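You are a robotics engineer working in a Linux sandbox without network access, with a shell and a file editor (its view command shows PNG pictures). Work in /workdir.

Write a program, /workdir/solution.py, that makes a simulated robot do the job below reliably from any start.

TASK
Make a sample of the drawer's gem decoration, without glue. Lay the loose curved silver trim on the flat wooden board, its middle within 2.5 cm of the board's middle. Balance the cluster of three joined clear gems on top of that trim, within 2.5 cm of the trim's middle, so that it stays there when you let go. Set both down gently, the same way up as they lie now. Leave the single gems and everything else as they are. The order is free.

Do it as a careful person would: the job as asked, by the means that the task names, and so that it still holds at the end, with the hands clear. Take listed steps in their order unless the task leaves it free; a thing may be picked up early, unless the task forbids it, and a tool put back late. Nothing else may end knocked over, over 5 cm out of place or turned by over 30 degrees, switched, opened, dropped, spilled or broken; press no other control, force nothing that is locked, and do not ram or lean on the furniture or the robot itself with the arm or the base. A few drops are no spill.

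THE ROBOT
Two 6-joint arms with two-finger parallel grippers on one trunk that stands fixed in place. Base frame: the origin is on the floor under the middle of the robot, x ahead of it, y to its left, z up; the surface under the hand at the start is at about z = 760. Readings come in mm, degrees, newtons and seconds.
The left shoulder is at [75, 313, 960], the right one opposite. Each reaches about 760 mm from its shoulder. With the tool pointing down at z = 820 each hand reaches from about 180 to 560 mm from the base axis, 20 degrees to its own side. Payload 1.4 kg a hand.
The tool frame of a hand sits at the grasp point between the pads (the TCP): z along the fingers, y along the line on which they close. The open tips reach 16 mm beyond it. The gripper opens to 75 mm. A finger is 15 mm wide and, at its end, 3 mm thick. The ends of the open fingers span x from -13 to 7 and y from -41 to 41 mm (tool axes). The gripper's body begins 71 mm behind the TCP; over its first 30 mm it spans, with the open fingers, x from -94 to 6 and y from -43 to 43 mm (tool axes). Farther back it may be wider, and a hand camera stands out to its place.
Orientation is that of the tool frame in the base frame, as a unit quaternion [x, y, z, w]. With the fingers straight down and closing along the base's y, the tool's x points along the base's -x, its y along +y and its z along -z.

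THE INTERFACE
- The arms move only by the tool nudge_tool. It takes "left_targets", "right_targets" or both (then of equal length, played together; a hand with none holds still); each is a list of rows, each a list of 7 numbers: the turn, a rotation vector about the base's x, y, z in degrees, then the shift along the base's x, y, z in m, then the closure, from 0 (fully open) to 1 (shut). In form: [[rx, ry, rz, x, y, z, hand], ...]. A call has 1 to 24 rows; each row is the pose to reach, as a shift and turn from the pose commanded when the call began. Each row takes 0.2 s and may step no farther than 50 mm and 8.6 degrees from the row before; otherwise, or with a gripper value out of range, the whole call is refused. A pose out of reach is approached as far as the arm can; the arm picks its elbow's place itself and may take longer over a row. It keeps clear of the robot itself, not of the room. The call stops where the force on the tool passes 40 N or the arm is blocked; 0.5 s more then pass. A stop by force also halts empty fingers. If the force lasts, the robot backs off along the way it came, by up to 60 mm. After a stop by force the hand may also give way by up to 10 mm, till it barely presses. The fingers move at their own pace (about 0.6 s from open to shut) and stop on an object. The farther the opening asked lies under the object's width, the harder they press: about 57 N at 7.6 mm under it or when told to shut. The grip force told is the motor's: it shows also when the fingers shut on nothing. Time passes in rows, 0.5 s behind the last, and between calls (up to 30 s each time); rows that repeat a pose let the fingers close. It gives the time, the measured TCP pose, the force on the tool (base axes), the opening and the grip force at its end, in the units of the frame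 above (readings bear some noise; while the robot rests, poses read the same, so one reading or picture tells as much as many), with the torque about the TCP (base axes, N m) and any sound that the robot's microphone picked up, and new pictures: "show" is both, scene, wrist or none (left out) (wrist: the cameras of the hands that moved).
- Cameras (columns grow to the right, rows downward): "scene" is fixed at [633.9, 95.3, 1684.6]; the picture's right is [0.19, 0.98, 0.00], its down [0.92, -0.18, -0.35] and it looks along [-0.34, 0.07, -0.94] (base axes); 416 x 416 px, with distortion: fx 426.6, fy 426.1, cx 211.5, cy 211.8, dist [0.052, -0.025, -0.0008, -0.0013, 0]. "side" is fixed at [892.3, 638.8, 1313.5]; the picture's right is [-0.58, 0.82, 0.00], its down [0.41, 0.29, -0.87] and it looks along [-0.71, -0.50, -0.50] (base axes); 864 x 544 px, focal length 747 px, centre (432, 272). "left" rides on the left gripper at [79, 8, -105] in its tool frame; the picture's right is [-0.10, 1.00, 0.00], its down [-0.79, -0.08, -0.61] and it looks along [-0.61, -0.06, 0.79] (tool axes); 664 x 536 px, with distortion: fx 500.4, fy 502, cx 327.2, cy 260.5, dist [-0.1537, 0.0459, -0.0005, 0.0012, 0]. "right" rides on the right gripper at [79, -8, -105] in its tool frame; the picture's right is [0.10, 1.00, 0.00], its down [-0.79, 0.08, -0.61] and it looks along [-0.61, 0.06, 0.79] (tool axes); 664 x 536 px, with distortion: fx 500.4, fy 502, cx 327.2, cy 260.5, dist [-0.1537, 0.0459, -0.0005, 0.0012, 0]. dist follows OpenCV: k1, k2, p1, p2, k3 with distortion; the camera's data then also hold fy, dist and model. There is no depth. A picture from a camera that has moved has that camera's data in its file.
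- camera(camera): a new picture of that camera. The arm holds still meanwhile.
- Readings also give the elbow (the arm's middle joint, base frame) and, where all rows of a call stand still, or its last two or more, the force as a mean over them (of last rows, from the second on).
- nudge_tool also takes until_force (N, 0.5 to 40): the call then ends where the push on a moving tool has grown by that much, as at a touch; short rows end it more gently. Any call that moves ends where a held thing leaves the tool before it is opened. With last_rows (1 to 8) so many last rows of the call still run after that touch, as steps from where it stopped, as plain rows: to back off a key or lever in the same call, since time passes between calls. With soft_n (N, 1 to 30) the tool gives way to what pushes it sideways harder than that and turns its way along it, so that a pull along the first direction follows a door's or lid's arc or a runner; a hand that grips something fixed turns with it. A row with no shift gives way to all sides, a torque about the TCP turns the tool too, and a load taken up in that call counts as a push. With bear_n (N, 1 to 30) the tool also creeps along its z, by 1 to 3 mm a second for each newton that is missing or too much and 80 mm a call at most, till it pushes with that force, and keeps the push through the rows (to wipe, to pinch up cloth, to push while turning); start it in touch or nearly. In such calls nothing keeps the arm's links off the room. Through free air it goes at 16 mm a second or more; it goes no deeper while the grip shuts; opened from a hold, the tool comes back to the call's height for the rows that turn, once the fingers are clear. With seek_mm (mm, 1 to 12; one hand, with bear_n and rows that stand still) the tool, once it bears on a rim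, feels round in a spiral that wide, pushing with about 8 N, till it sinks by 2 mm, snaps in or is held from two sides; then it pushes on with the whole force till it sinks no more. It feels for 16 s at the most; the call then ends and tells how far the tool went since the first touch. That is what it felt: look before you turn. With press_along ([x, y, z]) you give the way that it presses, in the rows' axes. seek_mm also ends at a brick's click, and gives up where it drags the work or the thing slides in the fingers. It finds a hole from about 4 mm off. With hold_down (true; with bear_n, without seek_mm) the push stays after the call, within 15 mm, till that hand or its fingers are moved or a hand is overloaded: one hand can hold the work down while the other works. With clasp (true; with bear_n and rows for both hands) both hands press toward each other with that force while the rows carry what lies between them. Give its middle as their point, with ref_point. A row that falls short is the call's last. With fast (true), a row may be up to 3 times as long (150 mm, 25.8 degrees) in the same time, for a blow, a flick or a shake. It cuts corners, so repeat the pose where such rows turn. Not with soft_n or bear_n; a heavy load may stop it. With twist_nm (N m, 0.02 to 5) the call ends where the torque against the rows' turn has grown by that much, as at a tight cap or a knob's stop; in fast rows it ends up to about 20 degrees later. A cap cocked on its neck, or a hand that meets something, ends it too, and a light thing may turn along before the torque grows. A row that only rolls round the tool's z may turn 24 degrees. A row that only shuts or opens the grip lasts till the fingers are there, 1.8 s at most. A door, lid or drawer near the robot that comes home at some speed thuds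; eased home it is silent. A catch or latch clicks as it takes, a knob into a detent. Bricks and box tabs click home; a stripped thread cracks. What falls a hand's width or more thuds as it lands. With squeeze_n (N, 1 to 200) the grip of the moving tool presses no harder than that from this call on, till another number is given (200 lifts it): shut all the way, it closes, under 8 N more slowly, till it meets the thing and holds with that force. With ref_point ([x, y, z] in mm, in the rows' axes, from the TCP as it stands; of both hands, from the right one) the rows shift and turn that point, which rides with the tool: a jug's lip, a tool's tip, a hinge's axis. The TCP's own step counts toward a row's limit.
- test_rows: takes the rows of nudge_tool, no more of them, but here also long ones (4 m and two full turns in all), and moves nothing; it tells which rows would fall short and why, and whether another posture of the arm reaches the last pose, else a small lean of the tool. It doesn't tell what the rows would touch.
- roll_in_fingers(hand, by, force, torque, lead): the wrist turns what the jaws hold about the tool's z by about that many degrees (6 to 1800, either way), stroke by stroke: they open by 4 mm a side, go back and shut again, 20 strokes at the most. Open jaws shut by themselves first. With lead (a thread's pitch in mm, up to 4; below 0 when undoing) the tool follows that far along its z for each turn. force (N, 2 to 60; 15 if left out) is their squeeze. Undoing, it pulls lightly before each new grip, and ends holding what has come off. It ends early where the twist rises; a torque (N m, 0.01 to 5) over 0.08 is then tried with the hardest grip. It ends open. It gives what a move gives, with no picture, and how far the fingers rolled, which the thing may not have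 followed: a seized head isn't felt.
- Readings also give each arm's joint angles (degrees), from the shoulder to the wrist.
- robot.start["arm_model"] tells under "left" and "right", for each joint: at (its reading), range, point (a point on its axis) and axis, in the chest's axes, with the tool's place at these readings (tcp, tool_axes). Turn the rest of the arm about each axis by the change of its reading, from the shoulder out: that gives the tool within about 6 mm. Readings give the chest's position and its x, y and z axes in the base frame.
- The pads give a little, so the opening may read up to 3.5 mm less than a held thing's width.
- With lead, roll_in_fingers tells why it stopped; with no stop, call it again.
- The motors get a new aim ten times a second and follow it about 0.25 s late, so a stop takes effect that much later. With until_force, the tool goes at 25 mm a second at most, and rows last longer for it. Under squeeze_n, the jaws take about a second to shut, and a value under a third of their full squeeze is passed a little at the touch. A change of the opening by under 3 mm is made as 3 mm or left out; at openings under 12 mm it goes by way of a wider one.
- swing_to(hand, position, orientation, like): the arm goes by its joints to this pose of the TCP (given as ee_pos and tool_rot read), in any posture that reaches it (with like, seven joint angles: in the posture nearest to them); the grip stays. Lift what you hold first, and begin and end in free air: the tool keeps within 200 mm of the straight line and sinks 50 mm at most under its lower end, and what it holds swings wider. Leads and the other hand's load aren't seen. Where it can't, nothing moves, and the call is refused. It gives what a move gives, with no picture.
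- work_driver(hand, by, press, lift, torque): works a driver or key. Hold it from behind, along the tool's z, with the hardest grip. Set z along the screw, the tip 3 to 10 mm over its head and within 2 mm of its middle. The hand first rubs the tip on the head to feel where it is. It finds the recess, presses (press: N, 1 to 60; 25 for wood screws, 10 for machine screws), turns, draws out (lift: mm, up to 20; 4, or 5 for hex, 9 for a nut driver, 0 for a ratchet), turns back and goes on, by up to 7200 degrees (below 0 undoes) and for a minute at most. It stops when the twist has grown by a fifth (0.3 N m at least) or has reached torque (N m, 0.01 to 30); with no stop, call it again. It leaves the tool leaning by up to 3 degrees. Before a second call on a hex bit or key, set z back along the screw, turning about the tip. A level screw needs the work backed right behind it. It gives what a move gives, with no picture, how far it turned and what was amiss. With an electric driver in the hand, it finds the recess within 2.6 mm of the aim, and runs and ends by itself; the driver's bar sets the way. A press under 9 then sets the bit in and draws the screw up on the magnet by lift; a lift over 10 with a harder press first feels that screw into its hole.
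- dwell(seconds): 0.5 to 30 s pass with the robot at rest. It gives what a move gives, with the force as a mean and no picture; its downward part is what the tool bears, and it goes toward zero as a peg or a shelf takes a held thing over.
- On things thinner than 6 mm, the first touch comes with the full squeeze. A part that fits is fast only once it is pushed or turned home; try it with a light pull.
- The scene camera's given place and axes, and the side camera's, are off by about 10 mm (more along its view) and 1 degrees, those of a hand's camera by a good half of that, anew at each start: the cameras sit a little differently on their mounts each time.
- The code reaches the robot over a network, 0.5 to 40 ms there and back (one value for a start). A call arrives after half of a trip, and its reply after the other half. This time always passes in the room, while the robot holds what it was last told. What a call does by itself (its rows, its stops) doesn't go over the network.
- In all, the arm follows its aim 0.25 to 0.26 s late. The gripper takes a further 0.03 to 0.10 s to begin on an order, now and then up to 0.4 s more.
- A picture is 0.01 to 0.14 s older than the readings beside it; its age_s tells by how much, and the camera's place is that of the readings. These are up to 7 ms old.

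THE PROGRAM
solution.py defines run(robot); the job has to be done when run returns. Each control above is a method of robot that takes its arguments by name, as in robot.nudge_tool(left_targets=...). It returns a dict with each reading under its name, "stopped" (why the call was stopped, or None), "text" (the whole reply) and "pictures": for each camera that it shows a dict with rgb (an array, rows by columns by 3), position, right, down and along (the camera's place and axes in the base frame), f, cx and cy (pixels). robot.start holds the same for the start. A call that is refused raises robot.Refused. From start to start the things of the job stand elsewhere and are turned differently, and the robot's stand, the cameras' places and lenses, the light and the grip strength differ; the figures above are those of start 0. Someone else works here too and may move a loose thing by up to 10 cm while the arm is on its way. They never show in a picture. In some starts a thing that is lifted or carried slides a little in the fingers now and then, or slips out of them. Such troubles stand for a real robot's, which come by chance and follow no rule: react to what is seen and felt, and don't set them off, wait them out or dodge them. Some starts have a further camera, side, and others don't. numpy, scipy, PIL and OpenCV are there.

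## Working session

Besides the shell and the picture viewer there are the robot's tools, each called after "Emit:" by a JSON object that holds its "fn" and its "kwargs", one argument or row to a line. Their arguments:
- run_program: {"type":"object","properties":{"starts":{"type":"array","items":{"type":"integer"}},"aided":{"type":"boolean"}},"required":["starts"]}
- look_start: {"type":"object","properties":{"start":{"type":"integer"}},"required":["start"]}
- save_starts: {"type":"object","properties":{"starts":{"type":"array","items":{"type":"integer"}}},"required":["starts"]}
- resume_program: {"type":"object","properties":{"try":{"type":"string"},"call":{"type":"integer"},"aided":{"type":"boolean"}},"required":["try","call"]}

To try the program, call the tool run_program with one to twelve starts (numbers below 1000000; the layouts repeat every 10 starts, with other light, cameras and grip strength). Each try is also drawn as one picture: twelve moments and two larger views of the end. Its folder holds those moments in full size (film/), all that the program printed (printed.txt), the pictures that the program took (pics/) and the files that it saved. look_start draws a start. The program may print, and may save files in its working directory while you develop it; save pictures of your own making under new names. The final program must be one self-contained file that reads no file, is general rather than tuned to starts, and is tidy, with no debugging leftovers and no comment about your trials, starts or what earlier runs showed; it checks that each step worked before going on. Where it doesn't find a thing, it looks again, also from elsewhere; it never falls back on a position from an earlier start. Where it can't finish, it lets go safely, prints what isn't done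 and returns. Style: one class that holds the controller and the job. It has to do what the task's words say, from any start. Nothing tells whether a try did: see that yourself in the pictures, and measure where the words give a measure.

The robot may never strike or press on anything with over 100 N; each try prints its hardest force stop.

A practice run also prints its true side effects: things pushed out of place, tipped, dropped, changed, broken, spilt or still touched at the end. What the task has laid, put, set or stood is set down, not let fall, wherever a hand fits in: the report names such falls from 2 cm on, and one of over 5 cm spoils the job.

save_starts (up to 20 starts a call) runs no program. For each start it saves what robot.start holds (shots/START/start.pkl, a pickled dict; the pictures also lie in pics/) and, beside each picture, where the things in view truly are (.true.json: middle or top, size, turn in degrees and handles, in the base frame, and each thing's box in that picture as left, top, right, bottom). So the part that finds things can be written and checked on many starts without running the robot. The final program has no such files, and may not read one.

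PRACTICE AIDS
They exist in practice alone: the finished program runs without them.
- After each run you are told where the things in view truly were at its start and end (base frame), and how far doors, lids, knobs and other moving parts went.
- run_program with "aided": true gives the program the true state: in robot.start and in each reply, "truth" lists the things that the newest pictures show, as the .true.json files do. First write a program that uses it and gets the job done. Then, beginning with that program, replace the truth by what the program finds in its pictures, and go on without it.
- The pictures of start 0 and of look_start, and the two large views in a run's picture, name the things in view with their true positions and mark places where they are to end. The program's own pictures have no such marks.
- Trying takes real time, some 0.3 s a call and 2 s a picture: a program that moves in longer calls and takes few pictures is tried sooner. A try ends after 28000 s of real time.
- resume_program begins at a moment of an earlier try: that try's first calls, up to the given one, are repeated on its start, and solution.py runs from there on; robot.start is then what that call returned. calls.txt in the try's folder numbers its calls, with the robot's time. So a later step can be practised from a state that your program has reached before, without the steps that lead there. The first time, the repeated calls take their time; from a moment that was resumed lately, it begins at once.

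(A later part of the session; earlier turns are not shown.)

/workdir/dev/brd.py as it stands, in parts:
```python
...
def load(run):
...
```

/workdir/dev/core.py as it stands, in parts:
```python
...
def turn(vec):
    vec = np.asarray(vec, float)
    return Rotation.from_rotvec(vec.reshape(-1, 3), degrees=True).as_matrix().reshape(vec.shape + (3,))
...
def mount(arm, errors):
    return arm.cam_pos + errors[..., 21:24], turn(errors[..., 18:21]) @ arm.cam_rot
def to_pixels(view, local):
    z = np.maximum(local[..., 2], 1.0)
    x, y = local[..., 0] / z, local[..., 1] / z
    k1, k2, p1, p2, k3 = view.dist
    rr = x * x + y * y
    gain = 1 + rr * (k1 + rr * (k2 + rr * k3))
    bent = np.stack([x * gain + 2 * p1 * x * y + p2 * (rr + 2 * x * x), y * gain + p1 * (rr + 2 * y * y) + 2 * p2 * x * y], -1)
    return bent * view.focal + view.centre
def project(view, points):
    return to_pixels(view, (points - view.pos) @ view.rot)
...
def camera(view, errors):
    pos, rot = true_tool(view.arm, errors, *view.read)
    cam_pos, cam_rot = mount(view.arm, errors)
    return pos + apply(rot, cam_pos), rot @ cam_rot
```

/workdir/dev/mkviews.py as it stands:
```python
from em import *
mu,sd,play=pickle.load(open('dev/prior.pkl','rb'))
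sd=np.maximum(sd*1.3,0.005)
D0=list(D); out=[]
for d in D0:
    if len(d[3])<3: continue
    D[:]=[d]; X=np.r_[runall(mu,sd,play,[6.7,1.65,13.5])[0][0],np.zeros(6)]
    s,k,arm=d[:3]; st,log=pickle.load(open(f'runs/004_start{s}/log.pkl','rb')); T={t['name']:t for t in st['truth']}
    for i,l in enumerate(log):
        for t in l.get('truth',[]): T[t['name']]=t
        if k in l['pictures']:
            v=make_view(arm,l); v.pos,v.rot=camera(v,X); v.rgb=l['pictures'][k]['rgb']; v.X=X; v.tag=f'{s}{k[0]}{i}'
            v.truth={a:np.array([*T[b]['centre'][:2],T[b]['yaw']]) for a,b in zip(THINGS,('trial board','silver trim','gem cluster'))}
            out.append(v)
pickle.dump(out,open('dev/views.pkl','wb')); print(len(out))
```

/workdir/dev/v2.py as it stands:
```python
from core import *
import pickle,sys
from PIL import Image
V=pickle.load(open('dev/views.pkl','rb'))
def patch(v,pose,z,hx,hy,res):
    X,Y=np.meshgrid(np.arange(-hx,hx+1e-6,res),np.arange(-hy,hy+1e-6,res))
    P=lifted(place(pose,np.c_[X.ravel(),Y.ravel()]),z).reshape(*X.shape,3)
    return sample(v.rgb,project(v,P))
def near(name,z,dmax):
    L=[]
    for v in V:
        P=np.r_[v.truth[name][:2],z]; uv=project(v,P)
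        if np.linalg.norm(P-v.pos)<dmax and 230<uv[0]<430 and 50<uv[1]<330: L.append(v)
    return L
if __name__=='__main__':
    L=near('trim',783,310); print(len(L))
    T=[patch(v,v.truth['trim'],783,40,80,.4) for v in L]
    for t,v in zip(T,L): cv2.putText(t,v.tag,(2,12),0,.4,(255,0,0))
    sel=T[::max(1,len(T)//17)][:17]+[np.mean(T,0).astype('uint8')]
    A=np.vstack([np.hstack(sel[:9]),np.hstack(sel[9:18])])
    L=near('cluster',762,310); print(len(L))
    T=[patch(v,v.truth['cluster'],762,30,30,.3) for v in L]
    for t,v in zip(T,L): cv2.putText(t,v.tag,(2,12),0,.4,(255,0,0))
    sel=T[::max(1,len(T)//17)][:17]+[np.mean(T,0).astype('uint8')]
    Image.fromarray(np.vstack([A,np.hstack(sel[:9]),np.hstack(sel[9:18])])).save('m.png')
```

View /workdir/m.png

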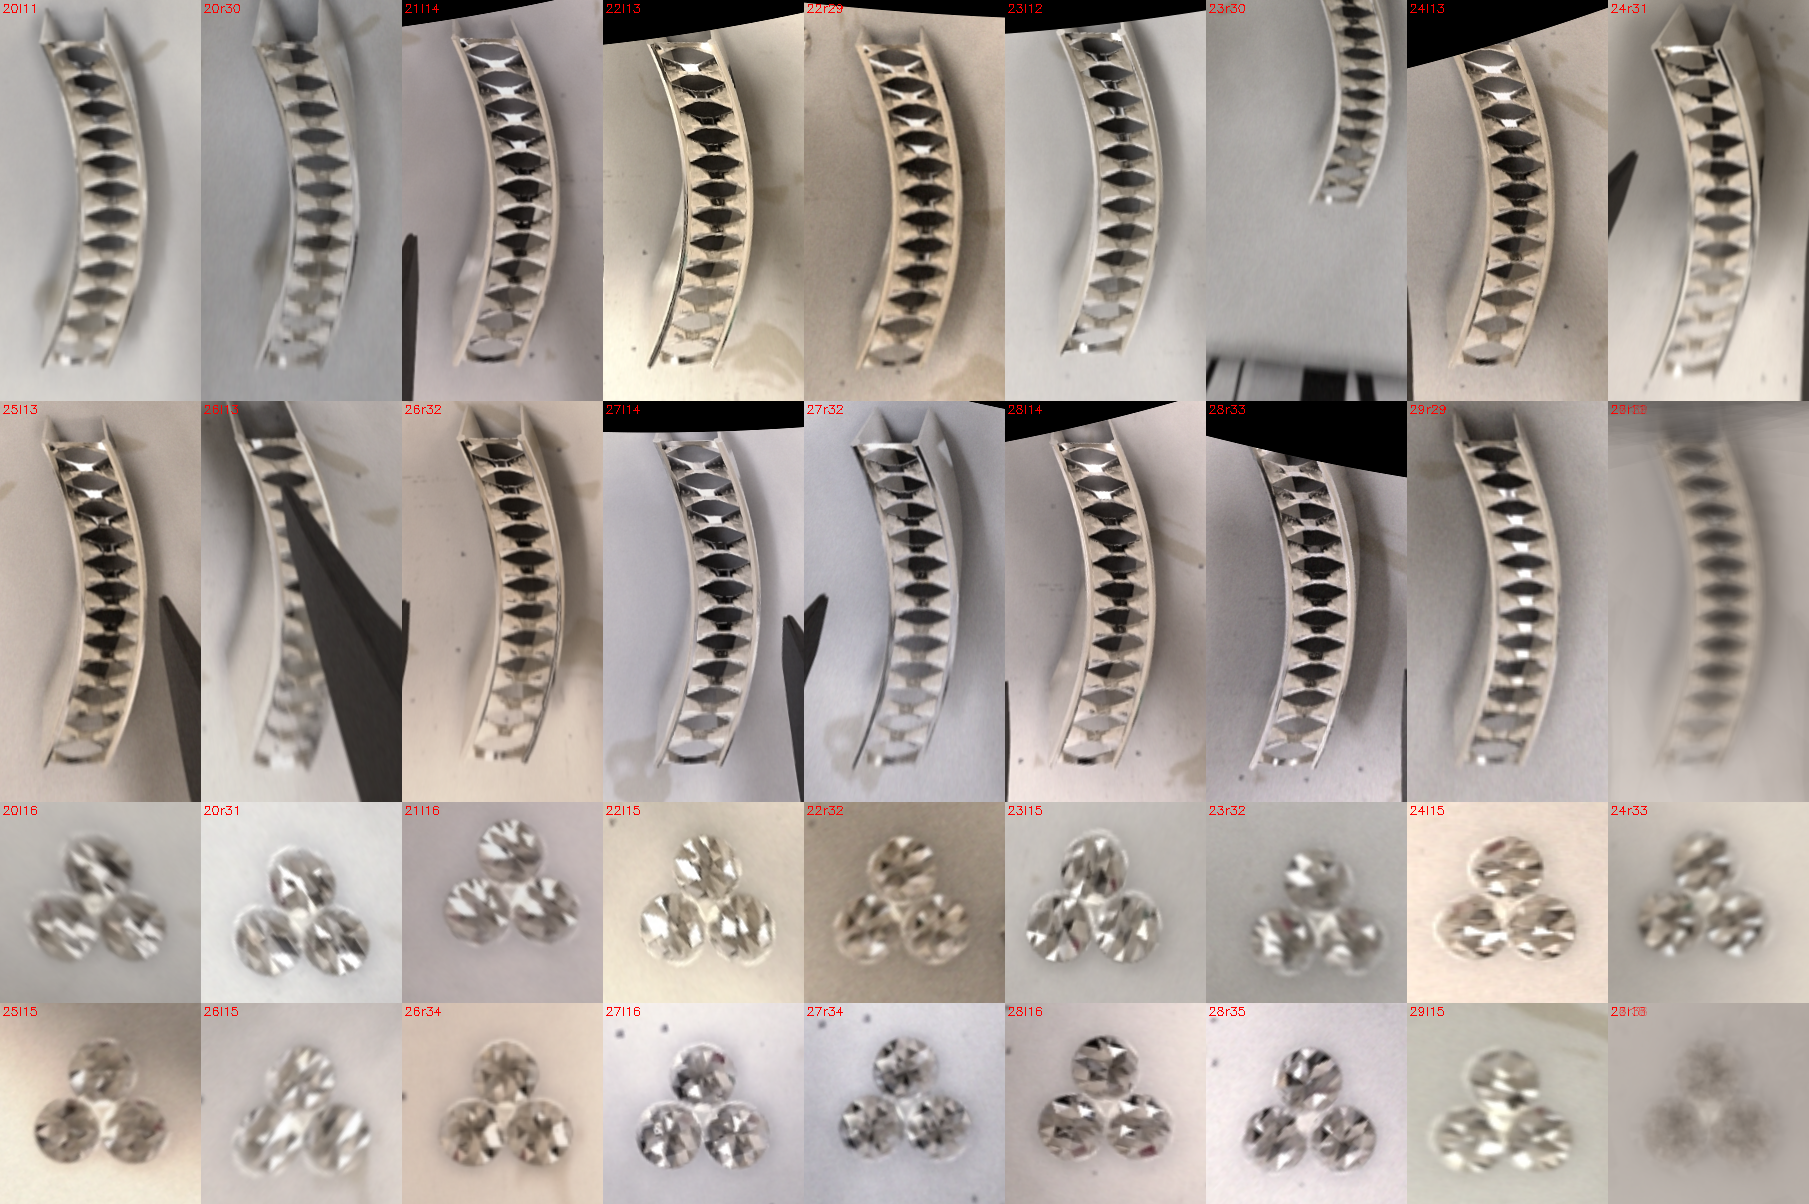

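```bash
cd /workdir
cat > dev/v3.py <<'E'
from v2 import *
st,log=pickle.load(open('runs/004_start23/log.pkl','rb'))
for i in (28,29,30,31):
    l=log[i]; print(i,l['clock'],l['side'],l['cmd'][0].round(0),l['right_ee_pos'],l['right_joint angles'],[t['centre'] for t in l['truth'] if t['name']=='silver trim'],{k:(p['age_s'],p['position']) for k,p in l['pictures'].items()})
FINGER=np.array([[7.5,-.3,14.5],[7.5,4.2,14.5],[-4,-.3,16],[-4,4,16],[8,11,-12],[-30,-.3,-12],[-30,8,-12],[8,-.3,-12]],float)
FINGER2=np.array([[8,11,-12],[-30,-.3,-12],[-30,8,-12],[8,-.3,-12],[9,34,-50],[9,3,-50],[-62,3,-48],[-62,30,-48],[9,30,-66],[9,3,-66],[-80,3,-60]],float)
def draw(v):
    im=v.rgb.copy(); cp,cr=mount(v.arm,v.X)
    for F in(FINGER,FINGER2):
        for s in(-1,1):
            P=(F+[0,v.width/2,0])*[1,s,1]; uv=to_pixels(v,(P-cp)@cr)
            cv2.polylines(im,[cv2.convexHull(uv.round().astype(np.int32))],True,(255,0,0))
    uv=to_pixels(v,(np.array([[x,y,-62] for x in(-70,) for y in np.linspace(-90,90,9)])-cp)@cr); cv2.polylines(im,[uv.round().astype(np.int32)],False,(0,255,0))
    return im
d={v.tag:v for v in V}
Image.fromarray(np.hstack([draw(d[t]) for t in('23r30','27l14','20r30')])).save('m.png')
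E
python3 dev/v3.py
```

```text
28 70.4 right [272. 134. 965.] [273.6, 135.6, 961.4] [64.0, 46.8, 0.0, 42.3, 74.1, 93.7, 12.8] [[539.0, 98.0, 772.0]] {'right': (0.014, array([ 211.7,   47. , 1038.7]))}
29 72.8 right [418. 100. 886.] [416.2, 102.5, 894.2] [51.8, 55.6, 0.0, 43.0, 63.5, 112.1, 51.3] [[539.0, 98.0, 772.0]] {'right': (0.021, array([296.5,  99. , 950. ]))}
30 74.8 right [470.  90. 850.] [470.0, 86.9, 847.9] [45.4, 74.1, 0.0, 17.0, 70.5, 106.1, 38.1] [[539.0, 98.0, 772.0]] {'right': (0.026, array([355.2,  70.3, 911.6]))}
31 89.7 right [450.  75. 890.] [455.9, 75.1, 895.1] [45.6, 57.1, 0.0, 39.9, 62.3, 106.1, 38.0] [[539.0, 98.0, 772.0]] {}
```

View /workdir/m.png

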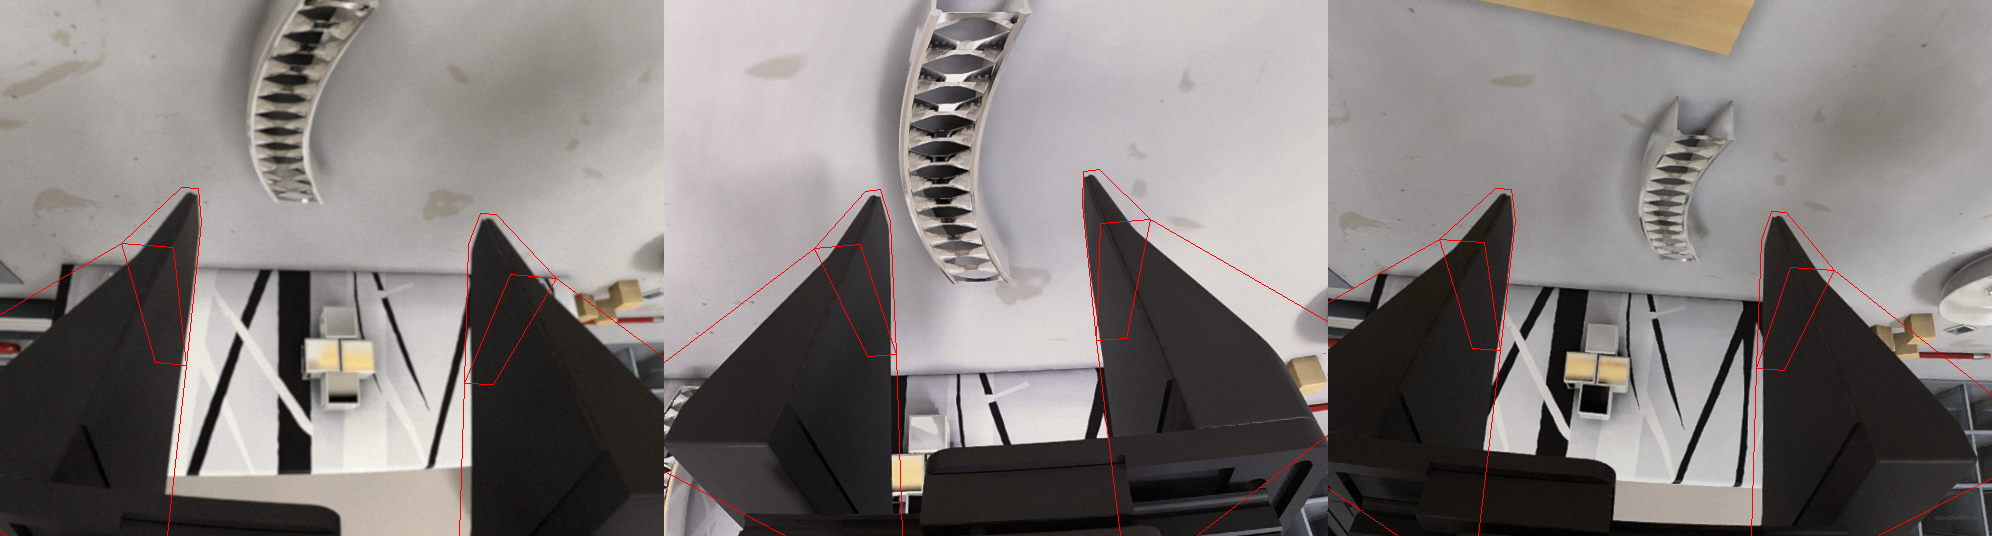

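```bash
cd /workdir; cat > dev/v4.py <<'E'
from v2 import *
d={v.tag:v for v in V}
out=[]
for t in('23l12','23r29','23r30','23r32'):
    v=d[t]; im=patch(v,np.array([560,50,0.]),760,220,220,1); cv2.putText(im,t,(2,12),0,.5,(255,0,0)); cv2.drawMarker(im,(220-21,220+48),(255,0,0)); out.append(im)
    print(t,v.pos.round(1),np.degrees(np.arccos(-v.rot[2,2])).round(1),v.read[0],v.read[1].round(1),v.X[:6].round(1))
Image.fromarray(np.hstack(out)).save('m.png')
E
python3 dev/v4.py; sed -n 28,34p runs/004_start23/calls.txt; python3 -c "
import pickle
st,log=pickle.load(open('runs/004_start23/log.pkl','rb'))
print([x for x in log[30]['text'].split('\n') if not x.startswith('left')])"
```

```text
23l12 [367.3 105.4 931. ] 63.0 [ 28.2  31.9  88.2  35.7 103.7  28.5] [479.3  96.5 877.7] [ 0.2  0.1  0.7  1.3 -0.1 -1.3]
23r29 [301.5 102.5 943.3] 66.2 [ 51.8  55.6  43.   63.5 112.1  51.3] [416.9 102.4 894.3] [-0.   0.1  0.3 -2.  -1.3  2.4]
23r30 [360.8  74.2 903.8] 62.7 [ 45.4  74.1  17.   70.5 106.1  38.1] [470.3  87.  847.7] [-0.   0.1  0.3 -2.  -1.3  2.4]
23r32 [ 282.6 -128.4  989.4] 49.9 [32.5 22.9 92.1 55.3 93.7 16.6] [ 370.1 -100.1  909.6] [-0.   0.1  0.3 -2.  -1.3  2.4]
28 66.9 s nudge_tool
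29 70.4 s nudge_tool
30 72.8 s nudge_tool
31 74.8 s nudge_tool
32 89.7 s nudge_tool
33 91.5 s nudge_tool
34 93.3 s nudge_tool
['clock: 74.8', 'right_ee_pos: [470.0, 86.9, 847.9]', 'right_tool_rot: [-0.04, 0.977, 0.003, 0.21]', 'right_ft_force: [2.0, 2.0, 0.4]', 'right_moment: [-0.09, 0.02, -0.03]', 'right_width: 74.9', 'right_gripper_force: 0.1', 'right_joint angles: [45.4, 74.1, 0.0, 17.0, 70.5, 106.1, 38.1]', 'right_elbow: [252.0, -105.1, 1032.0]', "right joints allow a turn about the tool's z of: [80.0, 0.0]", 'chest position: [0.1, -0.0, 960.1]', 'chest axes: [[1.0, 0.0, 0.0], [0.0, 1.0, 0.0], [0.0, 0.0, 1.0]]']
```

View /workdir/m.png

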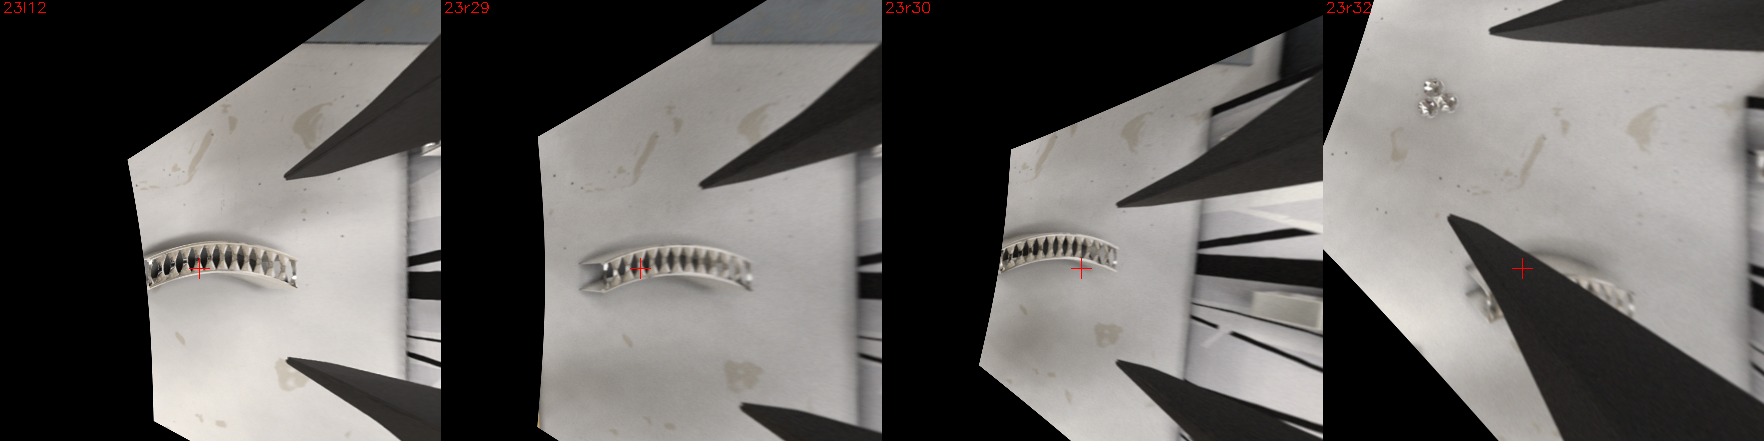

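```bash
cd /workdir; cat > dev/v5.py <<'E'
from v2 import *
from scipy.optimize import least_squares
np.set_printoptions(precision=1,suppress=True,linewidth=170)
d={v.tag:v for v in V}; v=d['23r30']
W=lambda a:np.c_[np.array(a,float)-220+[560,50],np.full(len(a),760)]
true=W([(202,160),(315,125),(301,376),(187,341),(418,200)]); seen=project(v,W([(165,152),(255,130),(225,334),(148,311),(319,195)]))
def res(x):
    return (to_pixels(v,(true-v.pos-x[3:])@(turn(x[:3])@v.rot))-seen).ravel()[:8]
r=least_squares(res,np.zeros(6)); print(r.x,r.fun)
for j in range(6):
    def res(x):
        X=v.X.copy(); X[j]+=x[0]; p,R=camera(v,X); return (to_pixels(v,(true-p)@R)-seen).ravel()[:8]
    r=least_squares(res,np.zeros(1)); print(j,r.x,r.fun)
E
python3 dev/v5.py; ls runs/004_start23/film runs/004_start23/pics | tr '\n' ' '; cat runs/004_start23/pics/031_right.json; python3 -c "
from PIL import Image
Image.open('runs/004_start23/film.png').resize((1200,int(1200*Image.open('runs/004_start23/film.png').size[1]/Image.open('runs/004_start23/film.png').size[0]))).save('m.png')"
```

```text
[ 2.1 -6.1 -1.   2.4 16.7  3.5] [ 1.3  3.3 -1.9 -3.2  0.2  2.6  0.1 -2.8]
0 [0.4] [37.4 65.3 16.4 51.6 12.2 70.9 21.6 75.6]
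1 [-3.5] [36.4 -3.4 16.3 -3.6  3.9  2.7  7.5 -5.9]
2 [-4.6] [11.1 -0.1 -0.9  1.3 -1.6  2.9  0.9 -7.6]
3 [-5.6] [-22.5  21.3 -22.6  20.9  -5.3  17.6  -2.6   8.2]
4 [0.8] [50.1 57.  27.7 45.3 26.7 66.1 39.8 68.5]
5 [-4.4] [44.4 45.4  9.4 35.   8.1 76.9 31.6 83.1]
runs/004_start23/film: 00_0s.png 01_7s.png 02_18s.png 03_27s.png 04_32s.png 05_38s.png 06_52s.png 07_60s.png 08_67s.png 09_73s.png 10_96s.png 11_97s.png  runs/004_start23/pics: 000_left.json 000_left.png 000_right.json 000_right.png 000_scene.json 000_scene.png 000_side.json 000_side.png 002_left.json 002_left.png 003_left.json 003_left.png 005_left.json 005_left.png 006_left.json 006_left.png 007_left.json 007_left.png 009_left.json 009_left.png 011_left.json 011_left.png 012_left.json 012_left.png 014_left.json 014_left.png 015_left.json 015_left.png 017_left.json 017_left.png 018_left.json 018_left.png 019_left.json 019_left.png 022_left.json 022_left.png 023_left.json 023_left.png 026_left.json 026_left.png 030_right.json 030_right.png 031_right.json 031_right.png 032_right.json 032_right.png 034_right.json 034_right.png 035_right.json 035_right.png 036_right.json 036_right.png 037_right.json 037_right.png 039_right.json 039_right.png 040_right.json 040_right.png 042_right.json 042_right.png 045_right.json 045_right.png 046_right.json 046_right.png 047_right.json 047_right.png {"position": [193.4, -203.8, 1089.0], "right": [-0.095, 0.9955, -0.0018], "down": [0.7908, 0.0765, 0.6074], "along": [0.6047, 0.0562, -0.7944], "f": 500.4, "cx": 327.2, "cy": 260.5, "fy": 502.0, "dist": [-0.1537, 0.0459, -0.0005, 0.0012, 0], "model": "radial", "age_s": 0.023}
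```

View /workdir/m.png

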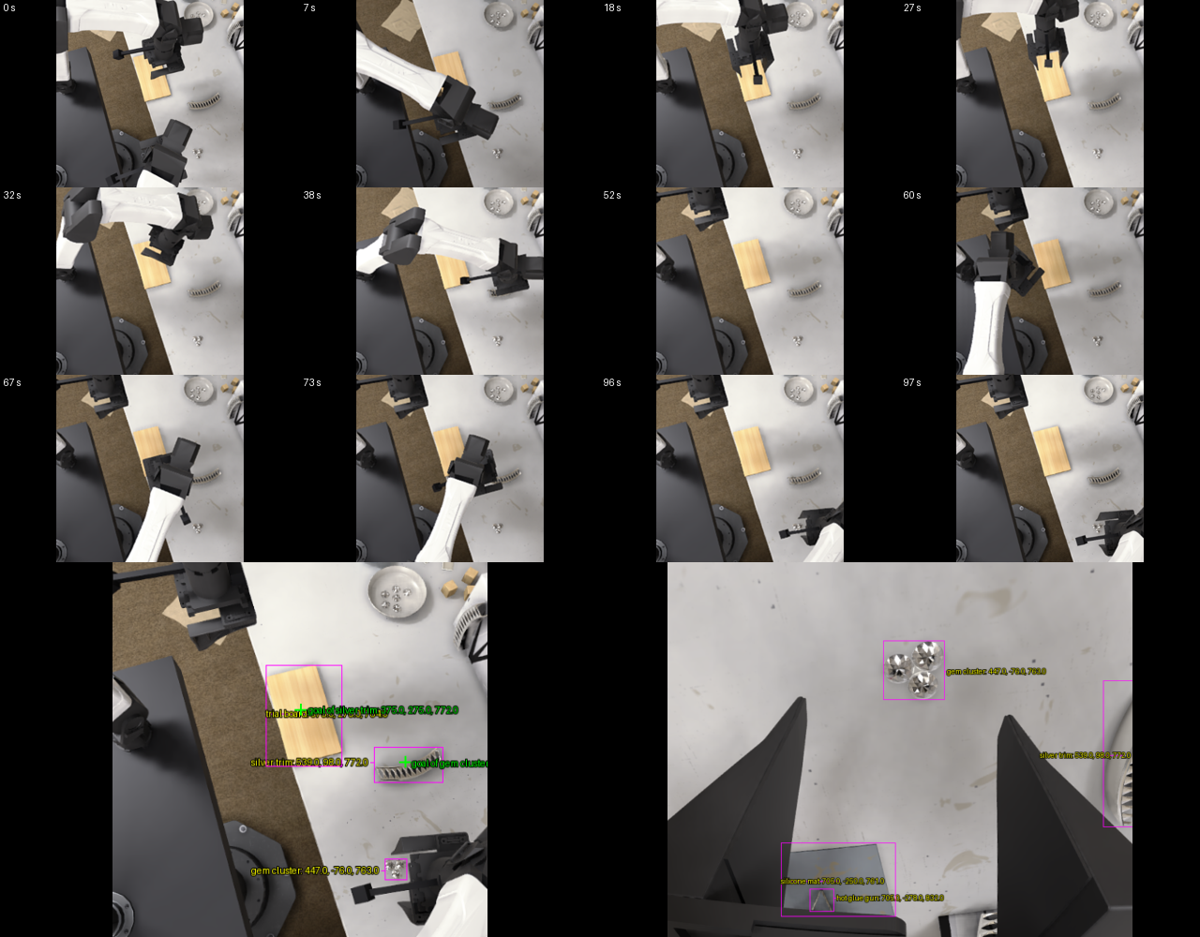

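```bash
cd /workdir && ls && cat dev/core.py
```

```text
dev
m.png
m_left.png
m_right.png
m_scene0.png
m_scene1.png
m_side.png
pics
runs
shots
solution.py
start0
tab.py
z_cl.png
z_trim.png
z_trim_side.png
zoom.py
from types import SimpleNamespace
import cv2
import numpy as np
from scipy.ndimage import map_coordinates
from scipy.spatial.transform import Rotation

SIDES = ("left", "right")
THINGS = ("board", "trim", "cluster")
JOINTS = [0, 1, 3, 4, 5, 6]
TABLE = 760.0
BOARD_HALF = np.array([100.0, 55.0]); BOARD_THICK = 9.0
TIP_MARK = np.array([5.0, 3.0, 16.0])

def turn(vec):
    vec = np.asarray(vec, float)
    return Rotation.from_rotvec(vec.reshape(-1, 3), degrees=True).as_matrix().reshape(vec.shape + (3,))
def turn_of(mat):
    return Rotation.from_matrix(mat.reshape(-1, 3, 3)).as_rotvec(degrees=True).reshape(mat.shape[:-1])
def apply(mat, vec):
    return np.einsum("...ij,...j->...i", mat, vec)
def back(mat):
    return np.swapaxes(mat, -1, -2)
def place(pose, points):
    pose = np.asarray(pose, float)[..., None, :]
    c, s = np.cos(np.radians(pose[..., 2])), np.sin(np.radians(pose[..., 2]))
    x, y = np.asarray(points, float).reshape(-1, 2).T
    return np.stack([pose[..., 0] + c * x - s * y, pose[..., 1] + s * x + c * y], -1)
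def lifted(xy, z):
    return np.concatenate([xy, np.broadcast_to(np.asarray(z, float)[..., None], xy.shape[:-1] + (1,))], -1)
def forward(arm, q):
    steps = turn((np.asarray(q) - arm.at)[..., None] * arm.axes)
    rot, shift = np.broadcast_to(np.eye(3), steps.shape[:-3] + (3, 3)), 0.0
    points, axes = [], []
    for i in range(6):
        points.append(rot @ arm.points[i] + shift)
        axes.append(rot @ arm.axes[i])
        rot = rot @ steps[..., i, :, :]
        shift = points[-1] - rot @ arm.points[i]
    return rot @ arm.tcp + shift, rot @ arm.tool, np.stack(points, -2), np.stack(axes, -2)
def true_tool(arm, errors, q, pos, rot):
    offset, sag, tilt, shift, play = errors[..., 0:6], errors[..., 6:12], errors[..., 12:15], errors[..., 15:18], errors[..., 24:30]
    p0, r0, points, axes = forward(arm, q)
    ends = np.concatenate([points[..., 1:, :], p0[..., None, :]], -2)
    levers = ((points + ends) / 2)[..., None, :, :] - points[..., :, None, :]
    moments = np.einsum("...jmk,jm,...jk->...j", np.cross(levers, [0, 0, -1e-3]), np.triu(np.tile([0,14,10,4,4,10.], (6, 1))), axes)
    p1, r1, _, _ = forward(arm, q + offset + play + sag * moments)
    base = turn(tilt)
    return apply(base, pos + p1 - p0 - arm.points[0]) + arm.points[0] + shift, base @ r1 @ back(r0) @ rot
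def mount(arm, errors):
    return arm.cam_pos + errors[..., 21:24], turn(errors[..., 18:21]) @ arm.cam_rot
def to_pixels(view, local):
    z = np.maximum(local[..., 2], 1.0)
    x, y = local[..., 0] / z, local[..., 1] / z
    k1, k2, p1, p2, k3 = view.dist
    rr = x * x + y * y
    gain = 1 + rr * (k1 + rr * (k2 + rr * k3))
    bent = np.stack([x * gain + 2 * p1 * x * y + p2 * (rr + 2 * x * x), y * gain + p1 * (rr + 2 * y * y) + 2 * p2 * x * y], -1)
    return bent * view.focal + view.centre
def project(view, points):
    return to_pixels(view, (points - view.pos) @ view.rot)
def sample(image, pixels):
    grid = np.clip(pixels, -9, 9999).astype(np.float32)
    return cv2.remap(image, grid[..., 0], grid[..., 1], cv2.INTER_LINEAR, borderMode=cv2.BORDER_CONSTANT)
def make_arm(start, side):
    model, pic = start["arm_model"][side], start["pictures"][side]
    chest, origin = np.array(start["chest axes"]).T, np.array(start["chest position"])
    axes = np.array(model["axis"])[JOINTS] @ chest.T
    pos, rot = np.array(start[side + "_ee_pos"]), Rotation.from_quat(start[side + "_tool_rot"]).as_matrix()
    return SimpleNamespace(side=side, at=np.array(model["at"])[JOINTS], limits=np.array(model["range"])[JOINTS].T,
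        points=np.array(model["point"])[JOINTS] @ chest.T + origin, axes=axes / np.linalg.norm(axes, axis=1, keepdims=True),
        tcp=chest @ model["tcp"] + origin, tool=Rotation.from_matrix(chest @ np.array(model["tool_axes"]).T).as_matrix(),
        cam_pos=rot.T @ (pic["position"] - pos), cam_rot=rot.T @ cam_axes(pic))
def cam_axes(pic):
    return Rotation.from_matrix(np.array([pic["right"], pic["down"], pic["along"]]).T).as_matrix()
def make_view(arm, reply):
    pic = reply["pictures"][arm.side]
    rot = cam_axes(pic) @ arm.cam_rot.T
    return SimpleNamespace(arm=arm, rgb=pic["rgb"].astype(np.float32), focal=np.array([pic["f"], pic.get("fy", pic["f"])]),
        centre=np.array([pic["cx"], pic["cy"]]), dist=pic.get("dist", np.zeros(5)), width=reply[arm.side + "_width"],
        read=(np.array(reply[arm.side + "_joint angles"])[JOINTS], pic["position"] - rot @ arm.cam_pos, rot))
def camera(view, errors):
    pos, rot = true_tool(view.arm, errors, *view.read)
    cam_pos, cam_rot = mount(view.arm, errors)
    return pos + apply(rot, cam_pos), rot @ cam_rot
```

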